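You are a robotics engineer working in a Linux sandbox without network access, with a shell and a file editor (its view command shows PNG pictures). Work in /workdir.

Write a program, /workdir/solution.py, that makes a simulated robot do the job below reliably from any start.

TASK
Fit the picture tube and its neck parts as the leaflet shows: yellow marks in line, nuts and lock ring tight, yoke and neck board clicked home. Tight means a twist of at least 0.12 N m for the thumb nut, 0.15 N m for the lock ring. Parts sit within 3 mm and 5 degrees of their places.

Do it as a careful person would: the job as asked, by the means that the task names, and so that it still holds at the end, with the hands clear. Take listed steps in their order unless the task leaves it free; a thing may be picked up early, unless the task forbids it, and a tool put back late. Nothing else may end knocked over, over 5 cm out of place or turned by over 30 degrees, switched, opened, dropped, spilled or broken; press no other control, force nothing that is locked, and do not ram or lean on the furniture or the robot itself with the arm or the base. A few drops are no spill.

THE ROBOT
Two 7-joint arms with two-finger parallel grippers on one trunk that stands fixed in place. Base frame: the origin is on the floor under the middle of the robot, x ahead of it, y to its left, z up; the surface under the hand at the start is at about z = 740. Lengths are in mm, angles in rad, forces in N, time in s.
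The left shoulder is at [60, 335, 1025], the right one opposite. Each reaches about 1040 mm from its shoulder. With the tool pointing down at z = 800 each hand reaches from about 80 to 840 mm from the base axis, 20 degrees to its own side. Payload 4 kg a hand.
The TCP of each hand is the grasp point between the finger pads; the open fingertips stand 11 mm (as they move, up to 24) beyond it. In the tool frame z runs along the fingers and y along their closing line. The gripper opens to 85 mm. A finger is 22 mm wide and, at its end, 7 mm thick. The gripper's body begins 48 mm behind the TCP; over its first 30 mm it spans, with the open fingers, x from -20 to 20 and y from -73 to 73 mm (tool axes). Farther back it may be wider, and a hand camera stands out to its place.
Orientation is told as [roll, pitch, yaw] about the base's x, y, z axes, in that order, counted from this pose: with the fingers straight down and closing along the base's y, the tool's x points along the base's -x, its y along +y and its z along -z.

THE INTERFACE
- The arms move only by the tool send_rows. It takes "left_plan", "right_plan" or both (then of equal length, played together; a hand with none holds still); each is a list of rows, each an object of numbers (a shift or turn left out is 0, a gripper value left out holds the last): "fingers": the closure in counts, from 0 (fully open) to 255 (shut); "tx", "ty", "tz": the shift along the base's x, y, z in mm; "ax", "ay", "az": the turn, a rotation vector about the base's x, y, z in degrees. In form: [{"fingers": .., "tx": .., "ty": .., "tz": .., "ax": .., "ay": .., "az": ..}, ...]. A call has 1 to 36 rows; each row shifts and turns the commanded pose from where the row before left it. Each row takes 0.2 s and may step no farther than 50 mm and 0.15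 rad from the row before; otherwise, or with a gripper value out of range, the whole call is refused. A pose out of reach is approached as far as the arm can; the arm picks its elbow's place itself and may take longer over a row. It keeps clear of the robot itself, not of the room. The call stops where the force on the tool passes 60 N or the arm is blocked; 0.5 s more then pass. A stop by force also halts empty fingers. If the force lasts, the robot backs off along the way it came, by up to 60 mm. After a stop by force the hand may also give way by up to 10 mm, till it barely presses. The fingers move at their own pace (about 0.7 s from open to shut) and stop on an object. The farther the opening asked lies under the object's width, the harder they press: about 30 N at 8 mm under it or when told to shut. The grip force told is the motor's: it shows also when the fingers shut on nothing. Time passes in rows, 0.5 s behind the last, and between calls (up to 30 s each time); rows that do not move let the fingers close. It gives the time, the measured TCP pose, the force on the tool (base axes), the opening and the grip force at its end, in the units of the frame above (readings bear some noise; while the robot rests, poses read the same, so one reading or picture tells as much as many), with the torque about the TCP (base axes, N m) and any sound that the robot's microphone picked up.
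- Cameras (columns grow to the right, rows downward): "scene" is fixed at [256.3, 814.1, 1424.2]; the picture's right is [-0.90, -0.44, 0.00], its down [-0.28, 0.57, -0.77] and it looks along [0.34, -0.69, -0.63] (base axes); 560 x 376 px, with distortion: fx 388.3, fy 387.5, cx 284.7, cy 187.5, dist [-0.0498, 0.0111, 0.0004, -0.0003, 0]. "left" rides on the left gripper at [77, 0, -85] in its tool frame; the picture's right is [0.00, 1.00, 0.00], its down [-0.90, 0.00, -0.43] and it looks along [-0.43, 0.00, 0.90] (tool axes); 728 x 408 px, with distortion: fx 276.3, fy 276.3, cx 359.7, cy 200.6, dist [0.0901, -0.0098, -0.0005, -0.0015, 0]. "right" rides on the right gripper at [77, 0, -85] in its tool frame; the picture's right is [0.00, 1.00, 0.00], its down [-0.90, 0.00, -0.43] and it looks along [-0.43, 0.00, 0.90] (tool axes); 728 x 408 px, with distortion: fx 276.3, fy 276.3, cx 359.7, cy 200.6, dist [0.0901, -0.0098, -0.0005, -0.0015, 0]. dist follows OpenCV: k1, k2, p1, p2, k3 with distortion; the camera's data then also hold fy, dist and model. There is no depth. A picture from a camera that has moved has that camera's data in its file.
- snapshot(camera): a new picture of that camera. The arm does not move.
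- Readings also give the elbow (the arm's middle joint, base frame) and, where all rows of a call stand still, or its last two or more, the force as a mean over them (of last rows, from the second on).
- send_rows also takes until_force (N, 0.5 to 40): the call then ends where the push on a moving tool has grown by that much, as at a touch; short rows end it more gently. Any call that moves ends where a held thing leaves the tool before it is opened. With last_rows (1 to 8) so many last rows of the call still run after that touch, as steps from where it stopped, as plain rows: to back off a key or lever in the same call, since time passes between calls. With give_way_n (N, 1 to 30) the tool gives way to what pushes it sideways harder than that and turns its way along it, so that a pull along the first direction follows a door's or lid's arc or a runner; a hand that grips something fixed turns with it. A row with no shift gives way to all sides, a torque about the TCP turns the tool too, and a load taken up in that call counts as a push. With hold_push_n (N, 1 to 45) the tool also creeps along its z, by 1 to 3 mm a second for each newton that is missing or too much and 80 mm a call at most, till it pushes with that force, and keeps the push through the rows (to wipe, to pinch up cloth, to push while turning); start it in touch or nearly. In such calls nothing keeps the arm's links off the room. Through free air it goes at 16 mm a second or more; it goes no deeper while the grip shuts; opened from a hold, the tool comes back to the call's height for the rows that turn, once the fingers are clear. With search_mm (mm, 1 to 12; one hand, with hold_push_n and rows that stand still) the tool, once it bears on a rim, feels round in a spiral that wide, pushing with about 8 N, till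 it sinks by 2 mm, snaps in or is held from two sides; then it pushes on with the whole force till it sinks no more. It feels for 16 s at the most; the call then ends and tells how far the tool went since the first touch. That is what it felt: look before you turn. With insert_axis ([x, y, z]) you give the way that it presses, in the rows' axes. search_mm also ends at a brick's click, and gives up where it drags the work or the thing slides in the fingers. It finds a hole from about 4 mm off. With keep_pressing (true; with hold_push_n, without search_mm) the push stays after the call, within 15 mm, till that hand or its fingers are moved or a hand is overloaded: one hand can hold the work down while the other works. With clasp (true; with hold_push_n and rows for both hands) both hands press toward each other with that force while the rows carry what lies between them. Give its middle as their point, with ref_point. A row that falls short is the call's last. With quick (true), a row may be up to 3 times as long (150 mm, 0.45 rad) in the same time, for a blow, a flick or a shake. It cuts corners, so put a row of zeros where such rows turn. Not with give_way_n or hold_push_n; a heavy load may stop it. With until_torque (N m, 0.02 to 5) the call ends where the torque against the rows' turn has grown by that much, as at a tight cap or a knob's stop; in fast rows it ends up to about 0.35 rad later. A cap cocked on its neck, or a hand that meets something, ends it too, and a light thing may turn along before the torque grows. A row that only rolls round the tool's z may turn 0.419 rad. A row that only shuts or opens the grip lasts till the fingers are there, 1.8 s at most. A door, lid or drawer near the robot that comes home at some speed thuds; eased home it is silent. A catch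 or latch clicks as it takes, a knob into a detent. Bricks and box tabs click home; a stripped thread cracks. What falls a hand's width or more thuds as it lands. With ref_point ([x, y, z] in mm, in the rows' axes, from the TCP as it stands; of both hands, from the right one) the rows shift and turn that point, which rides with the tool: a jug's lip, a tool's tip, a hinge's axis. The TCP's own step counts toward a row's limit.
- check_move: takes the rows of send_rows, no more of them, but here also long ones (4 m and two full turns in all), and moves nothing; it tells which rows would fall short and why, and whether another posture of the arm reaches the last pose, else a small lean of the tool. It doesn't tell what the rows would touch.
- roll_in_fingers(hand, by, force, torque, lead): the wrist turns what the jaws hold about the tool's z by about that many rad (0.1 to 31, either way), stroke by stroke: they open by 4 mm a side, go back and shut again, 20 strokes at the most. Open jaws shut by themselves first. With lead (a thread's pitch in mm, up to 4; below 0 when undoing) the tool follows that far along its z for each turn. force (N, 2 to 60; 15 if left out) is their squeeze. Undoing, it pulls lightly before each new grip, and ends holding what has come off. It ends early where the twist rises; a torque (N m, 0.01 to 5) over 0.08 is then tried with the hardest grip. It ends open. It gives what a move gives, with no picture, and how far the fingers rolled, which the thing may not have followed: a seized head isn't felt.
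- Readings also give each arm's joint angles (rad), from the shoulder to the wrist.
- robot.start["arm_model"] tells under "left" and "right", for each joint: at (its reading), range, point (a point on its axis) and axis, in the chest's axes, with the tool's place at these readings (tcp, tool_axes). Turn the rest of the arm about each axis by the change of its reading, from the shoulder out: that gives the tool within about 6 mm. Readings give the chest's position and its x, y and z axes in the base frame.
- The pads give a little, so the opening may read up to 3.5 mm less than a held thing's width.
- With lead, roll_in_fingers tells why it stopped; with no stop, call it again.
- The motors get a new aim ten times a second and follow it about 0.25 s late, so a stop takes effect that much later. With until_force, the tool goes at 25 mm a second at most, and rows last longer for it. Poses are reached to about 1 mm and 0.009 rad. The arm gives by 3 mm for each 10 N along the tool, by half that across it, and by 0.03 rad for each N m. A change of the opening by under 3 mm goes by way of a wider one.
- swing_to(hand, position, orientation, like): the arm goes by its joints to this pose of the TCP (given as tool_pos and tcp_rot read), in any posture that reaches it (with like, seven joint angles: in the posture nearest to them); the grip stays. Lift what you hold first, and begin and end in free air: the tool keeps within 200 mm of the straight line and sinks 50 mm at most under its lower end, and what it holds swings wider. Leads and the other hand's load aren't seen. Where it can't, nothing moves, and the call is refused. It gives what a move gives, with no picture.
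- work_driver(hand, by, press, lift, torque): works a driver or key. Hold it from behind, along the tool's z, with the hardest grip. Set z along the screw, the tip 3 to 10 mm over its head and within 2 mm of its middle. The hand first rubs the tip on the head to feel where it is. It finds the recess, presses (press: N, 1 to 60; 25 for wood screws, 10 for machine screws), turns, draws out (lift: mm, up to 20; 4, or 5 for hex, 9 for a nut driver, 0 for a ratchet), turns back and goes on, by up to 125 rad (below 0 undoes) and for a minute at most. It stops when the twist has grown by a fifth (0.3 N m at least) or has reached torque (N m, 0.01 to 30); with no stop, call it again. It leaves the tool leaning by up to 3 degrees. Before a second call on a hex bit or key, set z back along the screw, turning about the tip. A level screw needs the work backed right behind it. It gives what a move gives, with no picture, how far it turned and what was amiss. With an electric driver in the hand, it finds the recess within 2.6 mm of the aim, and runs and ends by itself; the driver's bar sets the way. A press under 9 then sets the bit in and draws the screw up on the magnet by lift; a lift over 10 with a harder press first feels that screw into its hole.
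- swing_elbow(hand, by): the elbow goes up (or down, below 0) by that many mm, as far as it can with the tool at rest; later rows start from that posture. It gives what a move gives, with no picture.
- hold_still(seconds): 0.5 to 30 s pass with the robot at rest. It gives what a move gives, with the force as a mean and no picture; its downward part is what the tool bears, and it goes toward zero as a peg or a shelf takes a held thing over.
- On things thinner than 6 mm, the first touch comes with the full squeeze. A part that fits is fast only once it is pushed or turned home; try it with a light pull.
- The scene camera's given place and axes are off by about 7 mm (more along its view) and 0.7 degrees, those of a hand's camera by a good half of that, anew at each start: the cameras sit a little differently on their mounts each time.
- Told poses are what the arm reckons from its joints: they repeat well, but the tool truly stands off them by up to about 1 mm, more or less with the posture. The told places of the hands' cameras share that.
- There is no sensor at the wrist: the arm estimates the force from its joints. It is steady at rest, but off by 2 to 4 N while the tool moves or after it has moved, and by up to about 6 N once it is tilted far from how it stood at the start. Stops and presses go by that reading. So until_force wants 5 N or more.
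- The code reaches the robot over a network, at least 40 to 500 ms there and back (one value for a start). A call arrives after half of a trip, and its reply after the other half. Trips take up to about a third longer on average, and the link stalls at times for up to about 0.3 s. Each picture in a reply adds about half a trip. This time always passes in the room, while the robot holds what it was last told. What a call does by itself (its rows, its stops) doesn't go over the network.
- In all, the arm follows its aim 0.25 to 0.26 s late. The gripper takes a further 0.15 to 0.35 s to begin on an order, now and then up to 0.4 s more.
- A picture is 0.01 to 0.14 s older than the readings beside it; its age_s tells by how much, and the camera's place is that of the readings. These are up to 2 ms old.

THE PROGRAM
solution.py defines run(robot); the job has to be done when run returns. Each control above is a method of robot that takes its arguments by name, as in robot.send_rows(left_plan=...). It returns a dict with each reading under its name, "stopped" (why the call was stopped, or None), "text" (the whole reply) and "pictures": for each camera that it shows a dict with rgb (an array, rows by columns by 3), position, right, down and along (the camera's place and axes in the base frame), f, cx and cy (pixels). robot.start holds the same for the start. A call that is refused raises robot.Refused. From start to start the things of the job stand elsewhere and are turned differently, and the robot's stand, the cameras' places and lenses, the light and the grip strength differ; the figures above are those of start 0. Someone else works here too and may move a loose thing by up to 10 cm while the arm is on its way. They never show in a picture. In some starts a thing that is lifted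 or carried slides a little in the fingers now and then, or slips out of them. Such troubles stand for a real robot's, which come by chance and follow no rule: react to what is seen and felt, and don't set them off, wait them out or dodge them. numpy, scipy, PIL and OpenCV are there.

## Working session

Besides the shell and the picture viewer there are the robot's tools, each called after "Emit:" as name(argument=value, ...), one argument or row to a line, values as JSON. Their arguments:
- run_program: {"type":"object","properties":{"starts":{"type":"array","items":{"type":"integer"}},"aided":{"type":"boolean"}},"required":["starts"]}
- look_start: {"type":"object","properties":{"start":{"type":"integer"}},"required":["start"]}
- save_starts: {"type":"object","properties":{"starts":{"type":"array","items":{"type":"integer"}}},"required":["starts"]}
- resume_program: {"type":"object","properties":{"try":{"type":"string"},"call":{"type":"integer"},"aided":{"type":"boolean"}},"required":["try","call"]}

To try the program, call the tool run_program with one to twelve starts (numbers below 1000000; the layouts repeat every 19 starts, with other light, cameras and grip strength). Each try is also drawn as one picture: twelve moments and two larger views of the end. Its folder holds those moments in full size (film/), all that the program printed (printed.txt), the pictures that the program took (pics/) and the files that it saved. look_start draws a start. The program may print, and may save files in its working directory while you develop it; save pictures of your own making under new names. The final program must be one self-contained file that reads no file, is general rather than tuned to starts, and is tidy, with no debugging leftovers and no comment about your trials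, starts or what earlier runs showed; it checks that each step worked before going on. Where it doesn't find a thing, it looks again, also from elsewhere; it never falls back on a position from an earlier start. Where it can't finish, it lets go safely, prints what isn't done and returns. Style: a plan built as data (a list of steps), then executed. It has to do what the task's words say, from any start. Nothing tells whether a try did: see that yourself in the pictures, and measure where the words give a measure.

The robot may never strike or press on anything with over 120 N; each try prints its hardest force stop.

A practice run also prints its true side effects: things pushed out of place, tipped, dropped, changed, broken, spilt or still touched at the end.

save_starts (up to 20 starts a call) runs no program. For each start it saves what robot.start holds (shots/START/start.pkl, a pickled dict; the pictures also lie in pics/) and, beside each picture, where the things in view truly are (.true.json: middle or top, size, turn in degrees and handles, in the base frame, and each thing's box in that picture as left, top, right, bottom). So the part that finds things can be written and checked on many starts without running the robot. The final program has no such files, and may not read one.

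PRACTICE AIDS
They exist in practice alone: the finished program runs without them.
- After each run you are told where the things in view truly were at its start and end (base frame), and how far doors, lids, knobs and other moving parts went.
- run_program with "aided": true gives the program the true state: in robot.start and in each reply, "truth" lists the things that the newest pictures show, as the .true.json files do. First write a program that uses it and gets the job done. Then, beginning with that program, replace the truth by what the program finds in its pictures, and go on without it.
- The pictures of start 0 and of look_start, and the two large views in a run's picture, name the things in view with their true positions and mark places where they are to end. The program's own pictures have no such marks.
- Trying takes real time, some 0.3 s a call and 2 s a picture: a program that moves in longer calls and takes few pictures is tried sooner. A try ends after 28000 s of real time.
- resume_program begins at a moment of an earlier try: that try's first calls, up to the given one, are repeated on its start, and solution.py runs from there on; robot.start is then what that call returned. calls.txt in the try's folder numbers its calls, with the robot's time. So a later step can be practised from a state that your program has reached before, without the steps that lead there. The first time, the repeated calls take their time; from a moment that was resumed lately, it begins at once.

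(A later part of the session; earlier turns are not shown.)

```bash
cd /workdir && cat src/c_vision.py src/e_hand.py
```

```text
# ----------------------------------------------------------------------------------------------------- sight

MOUNT = np.array([[0, -0.9026, -0.4305, 77], [1, 0, 0, 0], [0, -0.4305, 0.9026, -85], [0, 0, 0, 1]])


def likeness(colour, rgb):
    """From 0 to 1: how well each white-balanced pixel (grey bench = 1) agrees with a named colour."""
    if colour not in COLOURS or not rgb.size:
        return np.ones(rgb.shape[:-1], np.float32)
    hue, saturation, value = cv2.cvtColor(rgb.reshape(-1, 1, 3), cv2.COLOR_RGB2HSV)[:, 0].T
    saturation = saturation * np.minimum(value / 0.45, 1)
    best = -1
    for hues, (pale, deep), (dark, bright) in COLOURS[colour]:
        margins = [(saturation - pale) / min(0.1, abs(pale)), (deep - saturation) / 0.1,
                   (value - dark) / 0.15, (bright - value) / 0.15]
        if hues:
            margins.append(2 - 4 * abs(wrap(hue - sum(hues) / 2)) / (hues[1] - hues[0]))
        best = np.maximum(best, np.min(margins, axis=0))
    return np.clip(0.5 + best, 0, 1).reshape(rgb.shape[:-1])


class Eye:
    """A hand's camera: where it truly sits on the tool, and how it shows the grey bench."""

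    def __init__(self):
        self.mount = MOUNT.copy()
        self.grey = np.full(3, 150, np.float32)

    def balance(self, views):
        """The hand's own black tells the colour cast roughly; the bench, where it has that cast, tells the rest."""
        hand = np.concatenate([view.image[4::8, 4::8][view.on_hand[:len(view.image[4::8]), :len(view.image[0, 4::8])]]
                               for view in views]).mean(axis=0)
        bench = np.array(list(itertools.product(range(400, 750, 6), range(-300, 300, 6), [TABLE])), float)
        spots = [(view, view.project(bench)) for view in views]
        pixels = np.concatenate([view.sample(at[view.shows(at)][None])[0] for view, at in spots]) * self.grey + 1
        pixels = pixels[(pixels[:, 1] > 70) & (pixels.max(axis=1) < 240)]
        chroma = np.log(pixels[:, ::2] / pixels[:, 1:2])
        cast = np.log(hand[::2] / hand[1]) + (-0.02, 0.05)
        for width in (0.08, 0.05):
            off = np.linalg.norm(chroma - cast, axis=1)
            grey = off <= max(width, np.percentile(off, 5))
            cast = np.median(chroma[grey], axis=0)
        self.grey = (np.median(pixels[grey, 1]) * np.exp([cast[0], 0, cast[1]])).astype(np.float32)


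class View:
    """One picture of a hand's camera, with the pose and the opening of that hand."""

    def __init__(self, eye, picture, gap):
        self.eye, self.gap, self.maps = eye, gap, {}
        self.image = picture["rgb"].astype(np.float32)
        told = np.eye(4)
        told[:3] = np.c_[picture["right"], picture["down"], picture["along"], picture["position"]]
        self.tool = told @ inverse(MOUNT)
        self.tool[:3, :3] = Rotation.from_matrix(self.tool[:3, :3]).as_matrix()
        self.lens = np.array([[picture["f"], 0, picture["cx"]], [0, picture.get("fy", picture["f"]), picture["cy"]],
                              [0, 0, 1]])
        self.dist = np.array(picture.get("dist", np.zeros(5)), float)

    @property
    def camera(self):
        return self.tool @ self.eye.mount

    def project(self, points):
        local = place(inverse(self.camera), points)
        x, y = (np.clip(local[..., k] / np.maximum(local[..., 2], 1), -1.8, 1.8) for k in (0, 1))
        k1, k2, p1, p2, k3 = self.dist
        r = np.minimum(x * x + y * y, 3.0)
        gain = 1 + r * (k1 + r * (k2 + r * k3))
        bent = np.stack([x * gain + 2 * p1 * x * y + p2 * (r + 2 * x * x),
                         y * gain + 2 * p2 * x * y + p1 * (r + 2 * y * y)], axis=-1)
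        return bent * np.diag(self.lens)[:2] + self.lens[:2, 2]

    def rays(self, pixels):
        flat = cv2.undistortPointsIter(np.reshape(pixels, (-1, 1, 2)).astype(float), self.lens, self.dist, None, None,
                                       (cv2.TERM_CRITERIA_COUNT, 12, 0)).reshape(-1, 2)
        return unit(np.c_[flat, np.ones(len(flat))] @ self.camera[:3, :3].T)

    def inside(self, pixels, margin=3):
        return np.all((pixels > margin) & (pixels < np.array(self.image.shape[1::-1]) - 1 - margin), axis=-1)

    def on_hand(self):
        """For each square of 8 pixels, whether it shows the hand itself."""
        pixels = np.dstack(np.meshgrid(*[np.arange(4, size + 8, 8) for size in self.image.shape[1::-1]]))
        met, _ = gripper(round(self.gap)).cast(self.tool, self.camera[:3, 3], self.rays(pixels))
        return (met >= 0).reshape(pixels.shape[:2])

    def clear_of_hand(self):
        return cv2.dilate(self.on_hand.astype(np.uint8), np.ones((3, 3))) == 0

    def shows(self, pixels):
        """Which pixels lie in the picture and clear of the hand."""
        inside = self.inside(pixels)
        cell = np.where(inside[..., None], pixels // 8, 0).astype(int)
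        return inside & self.clear_of_hand[cell[..., 1], cell[..., 0]]

    def unshaded(self):
        """The picture, brightened where the surroundings are dark: white stays white in the hand's shadow."""
        level = cv2.morphologyEx(cv2.GaussianBlur((self.image / self.eye.grey).max(axis=2), (0, 0), 1.5), cv2.MORPH_OPEN,
                                 np.ones((35, 35)))
        return self.image / np.clip(cv2.GaussianBlur(level, (0, 0), 5), 0.65, 1)[..., None]

    def sample(self, pixels, unshaded=False):
        """The white-balanced colours at a table of pixels."""
        if not pixels.size:
            return np.zeros((*pixels.shape[:2], 3), np.float32)
        return cv2.remap(self.unshaded if unshaded else self.image, pixels.astype(np.float32), None, cv2.INTER_LINEAR,
                         None, cv2.BORDER_REPLICATE) / self.eye.grey

    def like(self, colour, pixels):
        """How well these pixels agree with a named colour."""
        if colour not in self.maps:
            image = self.unshaded if colour == "white" else self.image
            smooth = cv2.GaussianBlur(image, (0, 0), 1.2 if colour == "glass" else 0.5)
            self.maps[colour] = (255 * likeness(colour, smooth / self.eye.grey)).astype(np.uint8)
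        columns, rows = (np.clip(pixels[..., k] + 0.5, 0, self.image.shape[1 - k] - 1).astype(int) for k in (0, 1))
        return self.maps[colour][rows, columns] / 255

    def hidden(self, points, others=(), by_hand=True):
        """Which points lie behind this view's own hand, or behind the other (model, pose) pairs."""
        origin = self.camera[:3, 3]
        rays, depth = unit(points - origin), np.linalg.norm(points - origin, axis=1)
        screens = list(others) + [(gripper(round(self.gap)), self.tool)] * by_hand
        return np.any([model.cast(pose, origin, rays)[1] < depth - 1 for model, pose in screens]
                      + [np.zeros(len(points), bool)], axis=0)


Outline = namedtuple("Outline", "view index points normals inner outer")


def outline(view, model, pose, others=(), by_hand=True, most=300, clear=1.8):
    """The model's edge points that show in the view with one colour inside and another outside."""
    origin = view.camera[:3, 3]
    sight = place(inverse(pose), origin) - model.points
    index = np.flatnonzero(((sight * model.faces).sum(axis=1) > 0) != ((sight * model.others).sum(axis=1) > 0))
    points = place(pose, model.points[index])
    keep = view.inside(view.project(points))
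    index, points = index[keep], points[keep]
    across = unit(np.cross(points - origin, model.tangents[index] @ pose[:3, :3].T))
    depth = np.linalg.norm(points - origin, axis=1)
    step = across * depth[:, None] / view.lens[0, 0]
    met, far = model.cast(pose, origin, unit(np.concatenate([points + k * step for k in (-0.4, 0.4, -clear, clear)]) - origin))
    met, far = met.reshape(4, -1), far.reshape(4, -1)
    colours = model.colours[met]
    flip = met[1] == model.owners[index]
    keep = ((met[0] == model.owners[index]) != flip) & (colours[0] != colours[1]) & (far[:2].min(axis=0) > depth - 8)
    keep &= (colours[0] == colours[2]) & (colours[1] == colours[3])
    keep[keep] &= ~(view.hidden(points[keep] + 2 * step[keep], others, by_hand)
                    | view.hidden(points[keep] - 2 * step[keep], others, by_hand))
    keep = np.flatnonzero(keep)[::1 + keep.sum() // most]
    index, points, flip, step = index[keep], points[keep], flip[keep], step[keep]
    pixels = view.project(points)
    along = unit(view.project(points + model.tangents[index] @ pose[:3, :3].T * 0.1) - pixels)
    normals = along[:, ::-1] * (1, -1)
    outward = ((view.project(points + step) - pixels) * normals).sum(axis=1) * np.where(flip, -1, 1)
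    return Outline(view, index, points, normals * np.sign(outward)[:, None],
                   np.where(flip, colours[1, keep], colours[0, keep]), np.where(flip, colours[0, keep], colours[1, keep]))


def trace(line, reach):
    """Looks up to `reach` pixels across each outline point for its edge: the pixels found, and weights (0: none)."""
    pixels = line.view.project(line.points)
    if not len(pixels):
        return pixels, np.zeros(0)
    steps = np.arange(-reach - 2.5, reach + 2.6, 0.5)
    across = pixels[:, None] + steps[:, None] * line.normals[:, None]
    along = line.normals[:, None, ::-1] * (1, -1)
    profile = sum(line.view.sample(across + k * along, "white" in line.inner) for k in (-0.8, 0, 0.8)) / 3
    slope = np.linalg.norm(profile[:, 2:] - profile[:, :-2], axis=2)
    before, here, after = slope[:, 2:-4], slope[:, 3:-3], slope[:, 4:-2]
    inner, outer = profile[:, :-8], profile[:, 8:]
    contrast = np.linalg.norm(outer - inner, axis=2) / (0.3 + np.maximum(inner, outer).max(axis=2))
    agrees = np.ones(here.shape)
    for colour in np.unique(np.r_[line.inner, line.outer]):
        for side, pixels_there in ((line.inner, inner), (line.outer, outer)):
            if (side == colour).any():
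                agrees[side == colour] *= 0.1 + 0.9 * likeness(colour, pixels_there[side == colour])
        bare = (line.inner == colour) & (line.outer == "")
        if bare.any() and colour in COLOURS and colour not in BENCH_LIKE:
            agrees[bare] *= 1 - 0.8 * likeness(colour, outer[bare])
    strength = agrees * np.clip(contrast / 0.3, 0, 1) * (here >= before) * (here > after) * (here > 0.03)
    best = np.argmax(strength * np.sqrt(here) * np.exp(-(steps[4:-4] / (reach + 1)) ** 2), axis=1)
    before, here, after, strength = (a[np.arange(len(best)), best] for a in (before, here, after, strength))
    offset = steps[4:-4][best] + 0.25 * np.clip((after - before) / (2 * here - after - before + 1e-9), -1, 1)
    return pixels + offset[:, None] * line.normals, np.where(strength > 0.15, strength, 0)


def sensitivity(line, points, about):
    """How far each point moves along its normal in the picture, for shifts and turns in the frame `about`."""
    pixels = line.view.project(points)
    pull = np.stack([((line.view.project(points + 0.1 * axis) - pixels) * line.normals).sum(axis=1) * 10
                     for axis in about[:3, :3].T], axis=1)
    return np.c_[pull, np.radians(np.cross(place(inverse(about), points), pull))]


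def misses(line, reach):
    """How far each traced edge lies from its outline point, in pixels, and its weight."""
    found, weight = trace(line, reach)
    miss = ((found - line.view.project(line.points)) * line.normals).sum(axis=1)
    return miss, weight * np.clip(1 - (miss / (0.8 * reach + 0.4)) ** 2, 0, 1) ** 2


def nudged(pose, about, step):
    """The pose after a step (shift and turn) in the frame `about`."""
    return about @ frame(step[:3], step[3:]) @ inverse(about) @ pose


Sighting = namedtuple("Sighting", "pose edges count")


def fit(pieces, pose, views, slack, others=(), reaches=(4, 3, 3, 2, 2), pivot=None):
    """Fits the outline of a rigid group to the views; pieces are its (model, pose within the group) pairs.

    slack is how far the given pose may plausibly be off: along and about the axes of the pivot frame.
    Returns the pose, and the share and the number of outline points that lie on an edge.
    """
    pivot = shift(*pose[:3, 3]) if pivot is None else pivot
    stiffness, total = 1 / np.square(np.asarray(slack, float)), np.zeros(6)
    for reach in reaches:
        placed = [(model, pose @ within) for model, within in pieces]
        normal, pull, on_edge = np.diag(stiffness), -stiffness * total, []
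        for view, piece in itertools.product(views, placed):
            screens = list(others) + [other for other in placed if other is not piece]
            line = outline(view, *piece, screens, clear=1.8 if reach < 4 else 0.4)
            miss, weight = misses(line, reach)
            slopes = sensitivity(line, line.points, pivot)
            on_edge += list((weight > 0) & (abs(miss) < 1.2))
            normal = normal + slopes.T @ (slopes * weight[:, None])
            pull = pull + slopes.T @ (weight * miss)
        step = np.linalg.solve(normal, pull)
        pose, total = nudged(pose, pivot, step), total + step
    return Sighting(pose, np.sum(on_edge) / max(len(on_edge), 1), len(on_edge))


def find_fingers(eye, views):
    """Shifts the camera on its mount to where the outline of its own fingers lies on the clearest edges."""
    across = np.array(list(itertools.product(np.arange(-12, 12.1, 0.5), repeat=2)))
    depths = np.arange(-20, 21, 2)
    scores = np.zeros((len(depths), len(across)))
    for view in views:
        line = outline(view, gripper(round(view.gap, 1)), view.tool, by_hand=False, most=120)
        slope = np.dstack(np.gradient(np.log(10 + cv2.GaussianBlur(view.image.mean(axis=2), (0, 0), 1.2)))[::-1])
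        for score, depth in zip(scores, depths):
            points = line.points - depth * view.camera[:3, 2]
            pixels = view.project(points)
            moves = np.array([view.project(points - axis) - pixels for axis in view.camera[:3, :2].T])
            there = cv2.remap(slope, (pixels + np.tensordot(across, moves, 1)).astype(np.float32), None, cv2.INTER_LINEAR)
            score += np.tanh(abs((there * line.normals).sum(axis=2)) / 0.08).sum(axis=1)
    depth, place_across = np.unravel_index(scores.argmax(), scores.shape)
    eye.mount = eye.mount @ shift(*across[place_across], depths[depth])


def calibrate(eye, views, front):
    """Finds the camera's true place on the tool from its own fingers and from the front, seen from several sides."""
    find_fingers(eye, views)
    front = fit([(FRONT, np.eye(4))], front, views, (10, 10, 3, 0.01, 0.01, 3), reaches=(10, 8, 6, 4)).pose
    stiffness = 1 / np.square([3, 3, 3, 0.5, 0.5, 0.5, 10, 10, 0.5, 0.1, 0.1, 3, 0.05, 0.05, 0.15, 0.05, 0.05, 0.05])
    fingers, total = np.eye(4), np.zeros(18)
    for reach in (4, 3, 3, 2, 2, 2):
        normal, pull = np.diag(stiffness), -stiffness * total
        for view in views:
            hand = view.tool @ fingers
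            for column, about, line in ((6, front, outline(view, FRONT, front)),
                                        (12, hand, outline(view, gripper(round(view.gap, 1)), hand, by_hand=False))):
                miss, weight = misses(line, reach)
                slopes = np.zeros((len(miss), 18))
                slopes[:, :6] = -sensitivity(line, line.points, view.camera)
                slopes[:, column:column + 6] = sensitivity(line, line.points, about)
                normal += slopes.T @ (slopes * weight[:, None]) / 4
                pull += slopes.T @ (weight * miss) / 4
        step = np.linalg.solve(normal, pull)
        total += step
        eye.mount, front, fingers = (pose @ frame(part[:3], part[3:])
                                     for pose, part in zip((eye.mount, front, fingers), step.reshape(3, 6)))
    return front


# ------------------------------------------------------------------------------------------------------ hands

DOWN = frame(turn=(0, 180, 0))
UPPER_ARM, FOREARM, WRIST, REACH = 420.8, 314.3, 310.0, 724.0


class Setback(Exception):
    """Something went wrong that another attempt may put right."""


class Slip(Setback):
    """The held part has left the fingers."""


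class Stuck(Setback):
    """The arm hasn't got to where it was sent."""


class Astray(Setback):
    """The front isn't where it was."""


def tool_pose(position, yaw, lean=(0, 0)):
    """Fingers down, turned by yaw, then leant by a level rotation vector."""
    return frame(position, (*lean, 0)) @ spin(yaw) @ DOWN


def lean_of(pose):
    """The level rotation vector that takes the vertical to the pose's z."""
    return unit(np.cross(UP, pose[:3, 2]))[:2] * tilt_of(pose)


def counts(gap):
    return float(np.interp(gap, (0, 8.4, 18.1, 32.2, 45.2, 58.2, 72.2, 85.3), (255, 230, 200, 160, 120, 80, 40, 0)))


@functools.lru_cache(maxsize=None)
def hull(gap):
    """Points that fill the hand, its camera and the wrist, in the tool frame."""
    bulk = [box((56, 107), (-28, 28), (-120, -73), ""), box((-63, 60), (-25, 25), (-145, -86), ""),
            box((40, 80), (-48, 48), (-205, -140), ""), drum(50, (-260, -95), "")]
    return np.concatenate([np.r_[solid.corners, solid.filling(int(min(5 * solid.radius, 400)))]
                           for solid in gripper(gap).solids + bulk])


class Hand:
    """One arm with its gripper and camera. held is the part in its fingers, grip that part's pose in the tool frame."""

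    def __init__(self, robot, side):
        self.robot, self.side = robot, side
        arm = robot.start["arm_model"][side]
        self.shoulder = np.add(arm["point"][1], robot.start["chest position"])
        self.outward = np.sign(self.shoulder[1])
        self.sense = np.sign(np.dot(arm["axis"][6], arm["tool_axes"][2]))
        self.eye, self.held, self.grip, self.clicked, self.unreached = Eye(), None, None, False, []
        self.rest = self.facing(np.array([470, 500 * self.outward, 1080]), 180 - 110 * self.outward)
        self.note(robot.start)

    def note(self, reply):
        self.pose = frame(reply[self.side + "_tool_pos"])
        self.pose[:3, :3] = Rotation.from_euler("xyz", reply[self.side + "_tcp_rot"]).as_matrix() @ DOWN[:3, :3]
        self.gap = reply[self.side + "_finger_gap"]
        self.joints = np.array(reply[self.side + "_joint angles"])
        heard = " ".join(line for line in reply["text"].splitlines() if "heard" in line)
        self.clicked |= "snap" in heard or "click" in heard

    def look(self):
        return View(self.eye, self.robot.snapshot(camera=self.side)["pictures"][self.side], self.gap)

    def wrist(self, poses):
        return poses[..., :3, 3] - WRIST * poses[..., :3, 2] - self.shoulder

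    def heading(self, poses):
        """The tool's yaw against the arm's direction, 0 to 360; the wrist can't turn through 0."""
        return (yaw_of(poses @ DOWN) - bearing(self.wrist(poses))) % 360

    def facing(self, position, heading):
        return tool_pose(position, bearing(position - self.shoulder) + heading)

    def strain(self, poses):
        """How near these tool poses take the arm, elbow up, to its limits: 0 is at ease, over 1 is too much."""
        wrist, along = self.wrist(poses), poses[..., :3, 2]
        reach, side = np.linalg.norm(wrist, axis=-1), unit(np.cross(UP, wrist))
        bend = np.arccos(np.clip((reach ** 2 + FOREARM ** 2 - UPPER_ARM ** 2) / (2 * reach * FOREARM), -1, 1))
        forearm = unit(wrist) * np.cos(bend)[..., None] + np.cross(side, unit(wrist)) * np.sin(bend)[..., None]
        hinge, pitch = unit(np.cross(forearm, along)), angle_between(forearm, along)
        twist = np.maximum(angle_between(hinge, -poses[..., :3, 1]), abs(self.heading(poses) - 180))
        other_shoulder = np.linalg.norm(wrist + self.shoulder * (0, 2, 0), axis=-1)
        failures = sum(alike(poses, pose, 70, 25) for pose in self.unreached) + 0 * reach
        return np.max([(reach - 660) / (REACH - 660), (320 - reach) / 70, (400 - other_shoulder) / 120,
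                       (pitch - 95) / 17, np.minimum((35 - pitch) / 25, 0.9), (angle_between(hinge, side) - 45) / 50,
                       (twist - 110) / 40, (0.88 + 0.08 * failures) * (failures > 0)], axis=0)

    @property
    def twisted(self):
        """Whether the wrist has flipped over or the elbow has swung far aside."""
        return self.joints[5] < -0.1 or abs(self.joints[2]) > 1.75

    def within_reach(self, pose, spare=6):
        """The pose, drawn level toward or away from the shoulder as far as the arm needs."""
        wrist = self.wrist(pose)
        out = np.linalg.norm(wrist[:2])
        most = np.sqrt((REACH - spare) ** 2 - wrist[2] ** 2)
        return shift(*wrist[:2] / out * (np.clip(out, min(spare * 8, 380), most) - out)) @ pose

    def way(self, goals, step, turn):
        """Poses from here through the goals, at most step and turn apart, without winding the wrist past its end."""
        poses = [self.pose]
        wound = 180 - self.sense * np.degrees(self.joints[6])
        heading = wound + wrap(self.heading(self.pose) - wound)
        for goal in goals:
            start = poses[-1]
            change = wrap(self.heading(goal) - heading)
            if abs(change) > 30:
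                change = self.heading(goal) - heading
            twist = change + wrap(bearing(self.wrist(goal)) - bearing(self.wrist(start)))
            first = np.r_[start[:3, 3], yaw_of(start @ DOWN), lean_of(start @ DOWN)]
            last = np.r_[goal[:3, 3], first[3] + twist, lean_of(goal @ DOWN)]
            count = max(np.linalg.norm((last - first)[:3]) / step, np.linalg.norm((last - first)[3:]) / turn, 0.5)
            poses += [tool_pose(at[:3], at[3], at[4:]) for at in np.linspace(first, last, int(np.ceil(count)) + 1)[1:]]
            heading += change
        return poses

    def send(self, rows, **options):
        """Plays rows, as far as the arm can follow them; tells why they were stopped, if they were."""
        for first in range(0, len(rows), 36):
            reply = self.robot.send_rows(**{self.side + "_plan": rows[first:first + 36]}, **options)
            self.note(reply)
            if self.held and self.gap < self.held.grip.width - 4:
                raise Slip(f"the {self.held.kind.name} slipped from the fingers")
            if reply["stopped"] or "out of reach" in reply["text"]:
                return reply["stopped"]
        return None

    def near_enough(self, goal):
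        """The goal, less a turn too small for the arm to follow; the held part's foot still gets to its place."""
        if apart(self.pose, goal)[1] > 0.6:
            return goal
        foot = self.grip[:3, 3] if self.held else (0, 0, 20)
        return shift(*place(goal, foot) - place(self.pose, foot)) @ self.pose

    def move(self, *goals, step=45, turn=7.5, gap=None, **options):
        poses = self.way([self.near_enough(goal) for goal in goals], step, turn)
        fingers = {} if gap is None else {"fingers": counts(gap)}
        steps = [np.r_[b[:3, 3] - a[:3, 3], turn_of(b @ inverse(a))].tolist() for a, b in zip(poses, poses[1:])]
        return self.send([dict(zip(("tx", "ty", "tz", "ax", "ay", "az"), row), **fingers) for row in steps], **options)

    def settle(self, goal, within=0.5):
        """Makes small corrections until the hand stands at the goal."""
        for _ in range(3):
            distance, angle = apart(self.pose, self.near_enough(goal))
            if distance < within and angle < 0.6:
                return
            if distance < 30 and angle < 20:
                self.move(goal, step=15)
        if max(apart(self.pose, goal)) > max(within, 2.5):
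            self.unreached.append(goal)
            raise Stuck(f"the {self.side} hand can't get to its place")

    def fingers(self, gap):
        self.send([{"fingers": counts(gap)}])

    def swing(self, goal):
        """Goes to a pose in free air by the joints, into the plain posture with the elbow up."""
        like = [-self.sense * np.radians(bearing(self.wrist(goal))), 0.5, 0, 1.2, 0, 1.5,
                self.sense * np.radians(180 - self.heading(goal))]
        try:
            self.note(self.robot.swing_to(hand=self.side, position=goal[:3, 3].tolist(), like=np.array(like).tolist(),
                                          orientation=Rotation.from_matrix((goal @ DOWN)[:3, :3]).as_euler("xyz").tolist()))
        except self.robot.Refused:
            self.move(goal)
```

```bash
cd /workdir && cat src/d_find.py; cat dev/hook.py; cat dev/rep.py; cat dev/tw.py
```

```text
# ---------------------------------------------------------------------------------------------------- finding

# Of a kind of part: its model and telling colour; the bands (colour, height, radii, least share) that hint at it from
# above, a share below 0 meaning "at most"; how it may stand; by how much it may lean; whether its yaw shows.
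Kind = namedtuple("Kind", "name model colour bands stances lean marked rivals")
Found = namedtuple("Found", "pose score colours edges")


def yaws(step):
    return [spin(angle) for angle in range(0, 360, step)]


def ring_kind(colour):
    bands = [(colour, 12, 15, 21, 0.6), (colour, 12, 0, 9, -0.3), (colour, 12, 28, 34, -0.4)]
    return Kind(colour + " ring", ring_model(colour), colour, bands, yaws(15), 3, True, 1)


KINDS = {kind.name: kind for kind in (
    Kind("front", FRONT, "red", [("red", 0, 60, 80, 0.7), ("red", 0, 0, 30, -0.3)], yaws(10), 0.3, True, 2),
    Kind("tube", TUBE, "black", [("black", 65, 34, 46, 0.7), ("glass", 90, 12, 23, 0.5), ("glass", 65, 34, 46, -0.4)],
         yaws(15), 7, True, 5),
    Kind("nut", NUT, "brass", [("brass", 10, 0, 8, 0.5), ("brass", 8, 20, 26, -0.25)],
         [np.eye(4), frame(turn=(180, 0, 0))] + [turn @ frame(turn=(0, 90, 0)) for turn in yaws(20)], 0.5, False, 3),
    Kind("yoke", YOKE, "copper", [("copper", 16, 22, 30, 0.25), ("ivory", 60, 0, 13, 0.6), ("copper", 16, 42, 50, -0.4)],
         yaws(15), 7, True, 3),
    ring_kind("purple"), ring_kind("white"), ring_kind("green"),
    Kind("lock ring", LOCK, "pitch", [("black", 6, 12, 21, 0.7), ("pitch", 6, 10, 22, 0.2), ("black", 6, 30, 36, -0.3)],
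         [np.eye(4)], 8, False, 1),
    Kind("neck board", BOARD, "brown", [("brown", 11, 14, 25, 0.3), ("ivory", 22, 0, 9, 0.6), ("yellow", 16, 15, 26, 0.05),
                                        ("brown", 11, 42, 50, -0.4)], yaws(15), 14, True, 3))}


def fallen(name, band, tilts, step, roll_step=360):
    """A kind of part as it may lie after a fall: also at these tilts, any way round."""
    kind = KINDS[name]
    stances = [turn @ frame(turn=(0, tilt, 0)) @ roll for tilt in tilts for turn in yaws(step) for roll in yaws(roll_step)]
    beyond = (band[0], band[1], 1.6 * band[3], 1.6 * band[3] + 8, -0.4)
    return kind._replace(bands=[band, beyond], stances=kind.stances + stances, lean=12, rivals=5)


FALLEN = {kind.name: kind for kind in (
    KINDS["front"],
    fallen("tube", ("black", 65, 20, 46, 0.7), (18,), 60, 30),
    fallen("nut", ("brass", 10, 0, 9, 0.5), (45, 135), 30),
    fallen("yoke", ("copper", 25, 0, 28, 0.25), (35, 100), 30, 90),
    *[fallen(colour + " ring", (colour, 10, 0, 22, 0.3), (25, 55), 60, 30) for colour in ("purple", "white", "green")],
    fallen("lock ring", ("pitch", 10, 0, 20, 0.3), (30, 60, 90), 30),
    fallen("neck board", ("brown", 14, 0, 25, 0.3), (45, 90, 140), 45, 90))}
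BENCH = ((240, 880), (-620, 620))
CELL = 2.5
LIKELY, SURE = 0.55, 0.72


def around(point, reach):
    return [(max(centre - reach, low), min(centre + reach, high)) for centre, (low, high) in zip(point, BENCH)]


def promise(kind, views, places):
    """For each of a table of places: how well the colours round it, seen from above, fit the kind's bands."""
    total, count = np.zeros(places.shape[:2]), np.full(places.shape[:2], 0.3)
    for view in views:
        fits, seen = 1, True
        for colour, height, inner, outer, share in kind.bands:
            pixels = view.project(places + height * UP)
            shown = view.shows(pixels).astype(np.float32)
            radii = np.hypot(*np.meshgrid(*[np.arange(-(outer // CELL), outer // CELL + 1) * CELL] * 2))
            band = ((radii >= inner) & (radii <= outer)).astype(np.float32)
            cover, like = (cv2.filter2D(layer.astype(np.float32), -1, band / band.sum())
                           for layer in (shown, shown * view.like(colour, pixels)))
            like /= np.maximum(cover, 0.1)
            fits = fits * (np.tanh(like / share) if share > 0 else 1 - np.tanh((like / share) ** 2 / 2))
            seen = seen & (cover > 0.5)
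        total += cv2.dilate(fits * seen, np.ones((3, 3)))
        count += seen
    return cv2.GaussianBlur(total / count, (0, 0), 1)


def hints(kind, views, area, earlier):
    """Yields the places in the area that promise more than they did in earlier views, the best first."""
    places = np.dstack(np.meshgrid(*[np.arange(low, high, CELL) for low, high in area], [TABLE + 4]))
    hint = promise(kind, views, places) - promise(kind, earlier, places)
    while hint.max() > 0.06:
        spot = places[np.unravel_index(hint.argmax(), hint.shape)]
        hint[np.linalg.norm(places - spot, axis=2) < max(0.7 * kind.model.radius, 16)] = 0
        yield spot


class Pattern:
    """The colours that a part in a given pose should show, on it and just round it, in some views."""

    def __init__(self, kind, pose, views, others, pivot=None):
        self.pose, self.about = pose, shift(*place(pose, kind.model.middle)) if pivot is None else pivot
        self.key, self.patches, self.counts = kind.colour, [], {}
        aims = place(pose, kind.model.targets)
        for view in views:
            origin = view.camera[:3, 3]
            rays = unit(aims - origin)
            met, depth = kind.model.cast(pose, origin, rays)
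            points = origin + rays * np.where(met < 0, np.linalg.norm(aims - origin, axis=1), depth)[:, None]
            pixels = view.project(points)
            slopes = np.stack([view.project(place(nudged(np.eye(4), self.about, step), points)) - pixels
                               for step in np.eye(6)]).astype(np.float32)
            colours = np.where(view.inside(pixels) & ~view.hidden(points, others), kind.model.colours[met], "clear")
            for colour in set(colours) - {"clear"}:
                chosen = colours == colour
                self.patches.append((view, colour, pixels[chosen].astype(np.float32), slopes[:, chosen]))
                self.counts[colour] = self.counts.get(colour, 0) + chosen.sum()

    def agreement(self, steps=np.zeros((1, 6))):
        """From 0 to 1, for each small step (shift and turn) of the pose: how well the views agree."""
        if sum(self.counts.values()) - self.counts.get("", 0) < 30:
            return np.zeros(len(steps))
        shares = dict.fromkeys(self.counts, 0)
        for view, colour, pixels, slopes in self.patches:
            like = view.like(colour or self.key, pixels + np.tensordot(steps.astype(np.float32), slopes, 1))
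            shares[colour] += (like if colour else 1 - like).sum(axis=1) / self.counts[colour]
        weights = [np.sqrt(min(count, 10 if colour == "hole" else 60)) for colour, count in self.counts.items()]
        return np.exp(np.average(np.log(0.1 + 0.9 * np.array(list(shares.values()))), axis=0, weights=weights))

    def best(self, steps):
        scores = self.agreement(steps)
        return scores.max(), nudged(self.pose, self.about, steps[scores.argmax()])

    def climb(self, spread):
        """The best pose near by: random steps, drawn ever closer round those that agree best."""
        draws = np.random.default_rng(0).normal(size=(4, 250, 6))
        steps = draws[0] * spread
        for draw in draws[1:]:
            leaders = steps[np.argsort(self.agreement(steps))[-25:]]
            steps = leaders.mean(axis=0) + draw * leaders.std(axis=0)
        return self.best(steps)[1]


def foot_height(model, pose):
    """How far the model's lowest point is above the bench."""
    return place(pose, model.corners)[:, 2].min() - TABLE


def standing(kind, stance, spot):
    """A part in this stance, the middle of its telling colour over the spot and its lowest point on the bench."""
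    heights = [solid.middle[2] for solid in kind.model.solids if solid.colour == kind.colour] or kind.model.middle[2:]
    heart = place(stance, (*kind.model.middle[:2], np.mean(heights)))
    return shift(*(spot - heart)[:2], -foot_height(kind.model, stance)) @ stance


def plausible(found):
    """The score, less a little where the part would have to lean on something."""
    return found.score - min(abs((tilt_of(found.pose) + 45) % 90 - 45), 12) / 150


def match(kind, spot, views, others):
    """The best pose of a part that rests near the spot."""
    reach = 5 + kind.model.radius / 6
    across = np.linspace(-reach, reach, 9)
    steps = np.array(list(itertools.product(across, across, (0, 8, 15), [0], [0], [0])))
    rough = sorted((Pattern(kind, standing(kind, stance, spot), views, others).best(steps)
                    for stance in kind.stances), key=lambda result: -result[0])
    rivals = []
    for score, pose in rough:
        unlike = [apart(pose, rival)[1] if kind.marked else abs(tilt_of(pose) - tilt_of(rival)) for rival in rivals]
        if score > max(0.4, rough[0][0] - 0.2) and min(unlike, default=180) > 35 and len(rivals) < kind.rivals:
            rivals.append(pose)
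    spread = np.array([reach / 3, reach / 3, 3, kind.lean, kind.lean, 10 if len(kind.stances) > 1 else 0.1])
    results = [Found(rough[0][1], 0, rough[0][0], 0)]
    for pose in rivals:
        for share in (1, 0.7, 0.4):
            pose = Pattern(kind, pose, views, others).climb(spread * share)
        results.append(refine(kind, pose, views, others, (5, 5, 3, kind.lean / 2, kind.lean / 2, 6)))
    return max(results, key=plausible if kind.name == "nut" else lambda found: found.score)


def refine(kind, pose, views, others, slack, **options):
    """Fits the outline, starting from a pose that is nearly right, and judges the result."""
    fitted = fit([(kind.model, np.eye(4))], pose, views, slack, others, **options)
    colours = Pattern(kind, fitted.pose, views, others).agreement()[0]
    return Found(fitted.pose, colours * (1 + fitted.edges) / 2, colours, fitted.edges)


def refine_turned(kind, pose, views, others, slack, **options):
    """Like refine(), for a part that may have turned a little about its own axis."""
    fits = {turn: refine(kind, pose @ spin(turn), views, others, slack, **options)
            for turn in ((0, -11, 11) if kind.marked else (0,))}
    return fits[max(fits, key=lambda turn: fits[turn].score - abs(turn) / 300)]


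def at_rest(kind, found, views, others):
    """A part's pose, set level where it nearly is; a round part's y axis is set level in any case."""
    axis, middle = found.pose[:3, 2], place(found.pose, kind.model.middle)
    tilt = tilt_of(found.pose)
    level = min((0, 90, 180), key=lambda angle: abs(angle - tilt))
    if kind.marked:
        stance = spin(yaw_of(found.pose)) if tilt < 5.5 else frame(turn=turn_of(found.pose))
    elif abs(tilt - level) < 6:
        stance = spin(bearing(axis) if level == 90 else 0) @ frame(turn=(0, level, 0))
    else:
        stance = spin(bearing(axis)) @ frame(turn=(0, tilt, 0))
    pose = shift(*middle) @ stance @ shift(*-kind.model.middle)
    turning = 4 if kind.marked or level == 90 else 0.01
    pose = fit([(kind.model, np.eye(4))], pose, views, (3, 3, 2, 0.01, 0.01, turning), others, (2, 2), shift(*middle)).pose
    return shift(z=max(0, -foot_height(kind.model, pose))) @ pose


def showing(views, point, others, most=3):
    """The nearest views that show a point."""
    seen = [view for view in views if view.shows(view.project(point)) and not view.hidden(point[None], others)[0]]
    return sorted(seen, key=lambda view: np.linalg.norm(view.camera[:3, 3] - point))[:most]


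def search(kind, views, others, wanted=1, area=BENCH, earlier=()):
    """The parts of a kind that the views show in the area, the surest first; not the others, nor any seen earlier."""
    def taken(point):
        return any(model.distance(pose, [point]) < (9 if model is kind.model else 0) for model, pose in others)

    found, spots = [], (spot for spot in hints(kind, views, area, earlier) if not taken(spot + 6 * UP))
    for spot in itertools.islice(spots, 2 * wanted + 8):
        near = showing(views, spot + kind.model.middle[2] * UP, others)
        one = match(kind, spot, near, others)
        middle = place(one.pose, kind.model.middle)
        if one.score < LIKELY or one.edges < 0.35 or not -12 < foot_height(kind.model, one.pose) < 32 or taken(middle):
            continue
        if Pattern(kind, one.pose, showing(earlier, middle, others), others).agreement()[0] > one.colours - 0.15:
            continue
        clear = [np.linalg.norm(middle - place(other.pose, kind.model.middle)) > kind.model.radius for other in found]
        if all(one.score > other.score or beside for other, beside in zip(found, clear)):
            found = list(itertools.compress(found, clear)) + [one._replace(pose=at_rest(kind, one, near, others))]
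        if sum(one.score > SURE for one in found) >= wanted:
            break
    return sorted(found, key=lambda one: -one.score)


def caught(kind, lost, views, others):
    """The part, if it has caught on something straight under the pose in which it was lost."""
    steps = np.array(list(itertools.product(*[(-3, 0, 3)] * 2, (-3, 0, 3), [0], [0], (-12, 0, 12))))
    _, pose = max((Pattern(kind, shift(z=-drop) @ lost, views, others).best(steps)
                   for drop in np.arange(0, max(1, foot_height(kind.model, lost)), 8)), key=lambda result: result[0])
    for share in (1, 0.5):
        pose = Pattern(kind, pose, views, others).climb(share * np.array([2, 2, 3, 6, 6, 12]))
    found = refine(kind, pose, views, others, (3, 3, 3, 4, 4, 6))
    return [found._replace(pose=at_rest(kind, found, views, others))] if found.score > LIKELY else []
# ---- development hook
import pickle, time, traceback
np.set_printoptions(suppress=True, precision=1, linewidth=250)
_L = {'f': None, 'n': 0, 't': 0.0, 'truth': None}
def log(*a):
    if _L['f'] is None: _L['f'] = open('log.txt', 'w')
    print(*a, file=_L['f'], flush=True)
_TN={'front':'television front','tube':'picture tube','nut':'thumb nut','yoke':'deflection yoke','lock ring':'lock ring','neck board':'neck board',**{c+' ring':c+' magnet ring' for c in('purple','white','green')}}
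def _vs(thing, pose=None):
    pose = thing.pose if pose is None else pose
    m = place(pose, thing.kind.model.middle); s = '%s %s y%.1f t%.1f' % (thing.kind.name, m, yaw_of(pose), tilt_of(pose))
    T = _L['truth']
    if T:
        tt = [t for t in (T['things'] if isinstance(T, dict) else T) if t['name'] == _TN[thing.kind.name]]
        if tt:
            t = min(tt, key=lambda t: np.linalg.norm(m - t['centre']))
            s += ' | err %s dy%.0f truetilt %s foot %s' % (m - t['centre'], wrap(yaw_of(pose) - t['yaw']) * thing.kind.marked, t['tilt'], t['foot_top_z'][0])
    return s
class Proxy:
    def __init__(self, robot):
        self.r, self.start, self.Refused = robot, robot.start, robot.Refused
    def __getattr__(self, name):
        def call(**kw):
            try: r = getattr(self.r, name)(**kw)
            except self.Refused as e:
                log('   REFUSED', name, str(e)[:300]); raise
            _L['n'] += 1; _L['t'] = r.get('time', _L['t'])
            if 'truth' in r and name == 'snapshot': _L['truth'] = r['truth']
            if name == 'snapshot':
                r['pictures'][kw['camera']]['n'] = _L['n']; return r
            side = kw.get('hand') or ('left' if 'left_plan' in kw else 'right')
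            rows = kw.get(side + '_plan', [])
            tot = np.array([sum(x.get(k, 0) for x in rows) for k in ('tx', 'ty', 'tz', 'ax', 'ay', 'az')])
            f = [x['fingers'] for x in rows if 'fingers' in x]
            extra = [l[:160] for l in r['text'].split('\n') if l.strip() and not l.startswith(('left_', 'right_', 'time', 'chest', 'truth', 'left joints', 'right joints', 'stopped in'))]
            log('   #%d %.1f %s %s n%d %s%s %s -> %s %s F%s T%s g%.1f/%.0f q%s %s %s' % (_L['n'], _L['t'], name[:5], side[0], len(rows), tot, ' f%d' % f[-1] if f else '',
                {k: v for k, v in kw.items() if k.startswith(('until', 'hold', 'search'))} or '', np.array(r[side + '_tool_pos']), np.degrees(r[side + '_tcp_rot']), np.array(r[side + '_force']),
                r[side + '_wrist_torque'], r[side + '_finger_gap'], r[side + '_grip_force'], np.degrees(r[side + '_joint angles']).round().astype(int), 'STOP ' + r['stopped'][:75] if r['stopped'] else '', extra or ''))
            return r
        return call
_vinit = View.__init__
def _vi(self, eye, picture, gap):
    _vinit(self, eye, picture, gap); self.n = picture.get('n', 0)
View.__init__ = _vi
def _state(job):
    ix = lambda t: job.things.index(t) if t in job.things else None
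    vd = lambda v: (v.n, 'right' if v.eye is job.hands[0].eye else 'left', v.gap)
    return dict(n=_L['n'], things=[(t.kind.name, t.pose.copy(), t.fitted, [vd(v) for v in t.views], list(t.shunned)) for t in job.things],
                hands=[dict(pose=h.pose, gap=h.gap, joints=h.joints, mount=h.eye.mount, grey=h.eye.grey, held=ix(h.held), grip=h.grip, shoulder=h.shoulder, sense=h.sense) for h in job.hands],
                active=job.hands.index(job.active), overview=[vd(v) for v in job.overview], seated={k: ix(v) for k, v in job.seated.items()})
_S = []
def _keep(job, tag, **more):
    _S.append(dict(_state(job), tag=tag, **more))
def _wrap(name, before=None, after=None):
    inner = getattr(Job, name)
    def outer(self, *a, **k):
        t0 = time.process_time(); memo = before(self, *a, **k) if before else None
        try: r = inner(self, *a, **k)
        except Setback as e:
            log('  ', name, 'SETBACK', e, '@%d' % _L['n'], _refs(), _last['fit'][1:]); raise
        if after: log('  ', name, after(self, memo, r, *a, **k), 'cpu%.1f' % (time.process_time() - t0))
        return r
    setattr(Job, name, outer)
_last = {}
_fit, _refine = fit, refine
def fit(*a, **k):
    _last['fit'] = r = _fit(*a, **k); return r
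def refine(*a, **k):
    r = _refine(*a, **k); _last.setdefault('ref', []).append('%.2f(c%.2f e%.2f)' % r[1:]); return r
def _refs(): return ' '.join(_last.pop('ref', [])[-4:])
def _b(tag):
    def before(job, *a, **k):
        _last.pop('ref', None); _keep(job, tag, args=[job.things.index(x) if isinstance(x, Thing) else x if isinstance(x, (list, str)) else x.n if isinstance(x, View) else None for x in a])
        return _S[-1]
    return before
_wrap('sight', _b('sight'), lambda j, m, r, thing, hand: '%s@%d %s moved %s %s' % ('' if r else 'NOTSEEN ', _L['n'], _vs(thing), np.array(apart(m['things'][m['args'][0]][1], thing.pose)), _refs()))
def _held(j, m, r, hand, view):
    j.scene(); old = hand.pose @ m['hands'][m['active']]['grip']; th = hand.held
    return '@%d %s change %s %s %s' % (view.n, _vs(th), (th.pose - old)[:3, 3], turn_of(th.pose @ inverse(old)), _refs())
_wrap('check_held', _b('held'), _held)
def _work(j, m, r, view, guides):
    ch = j.front.pose @ inverse(m['things'][j.things.index(j.front)][1]); g = j.fitted(*guides)[0]
    at = g.pose[:3, 3] + (0, 0, 150 * (g is not j.front))
    return '@%d %s change %s %s e%.2f n%d' % (view.n, _vs(g), place(ch, at) - at, turn_of(ch), *_last['fit'][1:])
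_wrap('check_work', _b('work'), _work)
def _seat(j, m, r, hand, th, seat):
    return '@%d %s %s off %s turned %.1f' % (_L['n'], _vs(th), _refs(), np.array(apart(th.pose, _last['fit'].pose)), r)
_wrap('check_seated', _b('seated'), _seat)
_wrap('survey', None, lambda j, m, r, w: '\n' + '\n'.join('      ' + _vs(t) for t in j.things) + '\n      ' + str([(h.eye.grey, (inverse(MOUNT) @ h.eye.mount)[:3, 3], turn_of(inverse(MOUNT) @ h.eye.mount)) for h in j.hands]))
_wrap('choose', None, lambda j, m, r, th, seat: r[0] and '%s direct=%s lean %.0f heading %.0f>%.0f strain %.2f %.2f' % (r[0].hand.side, r[1], tilt_of(r[0].grasp @ DOWN), r[0].hand.heading(th.pose @ r[0].grasp), r[0].hand.heading(r[0].goal @ r[0].grasp), r[0].hand.strain(th.pose @ r[0].grasp), r[0].hand.strain(r[0].goal @ r[0].grasp)))
for _n in ('grasp', 'put', 'set_down', 'seek', 'slide', 'screw', 'find_work', 'straighten'):
    _wrap(_n, lambda j, *a, _n=_n, **k: log('  ', _n))
_perform = Job.perform
def _perf(self, step, *a, **k):
    log('STEP', step.label, step.action.__name__, '#%d t%.0f' % (_L['n'], _L['t'])); _keep(self, 'step', step=[s is step for s in PLAN].index(True))
    try: ok = _perform(self, step, *a, **k)
    finally: pickle.dump(_S, open('states.pkl', 'wb'))
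    return ok
Job.perform = _perf
_run = run
def run(robot):
    try: _run(Proxy(robot))
    except Exception:
        log(traceback.format_exc()); print(traceback.format_exc()[-600:])
    finally:
        pickle.dump(_S, open('states.pkl', 'wb')); print('calls', _L['n'], 'time', _L['t'], 'cpu %.0f' % time.process_time())
exec(open('/workdir/dev/lib.py').read())
class _R: pass
def picture(run,n,side):
    shots=[int(l.split()[0]) for l in open(run+'/calls.txt') if 'snapshot' in l]
    files=sorted((f[:-5] for f in glob.glob(run+'/pics/*.json') if '/000_' not in f and 'true' not in f),key=lambda f:int(f.split('/')[-1].split('_')[0]))
    assert len(files)==len(shots),(len(files),len(shots))
    f=files[shots.index(n)]; assert f.endswith(side)
    p=json.load(open(f+'.json')); p['rgb']=cv2.imread(f+'.png')[:,:,::-1].copy(); return p
def states(run): return pickle.load(open(run+'/states.pkl','rb'))
def restore(run,st):
    job=Job.__new__(Job); job.hands=[]; job.missed=np.array([550.,0,740]); job.reserved=np.zeros((0,3)); job.phantoms=[]
    for side,h in zip(('right','left'),st['hands']):
        H=Hand.__new__(Hand); H.side=side; H.eye=Eye(); H.eye.mount=h['mount'].copy(); H.eye.grey=h['grey']; H.pose=h['pose']; H.gap=h['gap']; H.joints=h['joints']; H.grip=h['grip']; H.shoulder=h['shoulder']; H.sense=h['sense']; H.outward=np.sign(H.shoulder[1]); H.held=None; H.unreached=[]; job.hands.append(H)
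    cache={}
    def view(n,side,gap):
        if n not in cache:
            cache[n]=View(job.hands[side=='left'].eye,picture(run,n,side),gap); cache[n].n=n
        return cache[n]
    job.view=view; job.things=[]
    for name,pose,fitted,vs,sh in st['things']:
        t=Thing(KINDS[name],pose.copy()); t.views=[view(*v) for v in vs]; t.fitted=fitted; t.shunned=list(sh); job.things.append(t)
    for H,h in zip(job.hands,st['hands']):
        if h['held'] is not None: H.held=job.things[h['held']]
    job.active=job.hands[st['active']]; job.overview=[view(*v) for v in st['overview']]; job.seated={k:job.things[v] for k,v in st['seated'].items() if v is not None}
    return job
def at(run,n,tag):
    """job and view for the picture n"""
    for st in states(run):
        if st['tag']==tag and st['n']==(n-1 if tag=='sight' else n):
            job=restore(run,st); h=job.active; v=job.view(n,h.side,h.gap); h.look=lambda:v
            return job,v,[job.things[a] if tag=='sight' and i==0 else a for i,a in enumerate(st['args'])]
exec(open('/workdir/dev/rep.py').read())
rng=np.random.default_rng(0); out=[]
for run in sys.argv[1:]:
    sts=[s for s in states(run) if s['tag']=='work']
    for st in sts[::2]:
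        job=restore(run,st); h=job.active; v=job.view(st['args'][0],h.side,h.gap); g=job.fitted(*st['args'][1])[0]; p0=g.pose.copy()
        t0=time.process_time()
        try: job.check_work(v,st['args'][1])
        except Astray: print('astray',run,st['n']); continue
        true=g.pose.copy(); out.append((0,apart(true,p0)[0],time.process_time()-t0,st['n']))
        for d in (3,6,12,30,70):
            a=rng.uniform(0,6.28); ch=shift(d*np.cos(a),d*np.sin(a))@shift(*true[:3,3])@spin(rng.normal()*d/10)@shift(*-true[:3,3])
            job.move_work(ch@true@inverse(g.pose))
            try: job.check_work(v,st['args'][1]); e=apart(g.pose,true)[0]
            except Astray: e=-1
            out.append((d,e,0,st['n']))
o=np.array(out)
print('undisturbed: moved',np.percentile(o[o[:,0]==0,1],[50,95,100]),'cpu',np.percentile(o[o[:,0]==0,2],[50,100]))
for d in (3,6,12,30,70):
    e=o[o[:,0]==d,1]; print(d,'right',((e>=0)&(e<1.5)).sum(),'astray',(e<0).sum(),'wrong',np.sort(e[e>=1.5]).round(1))
```

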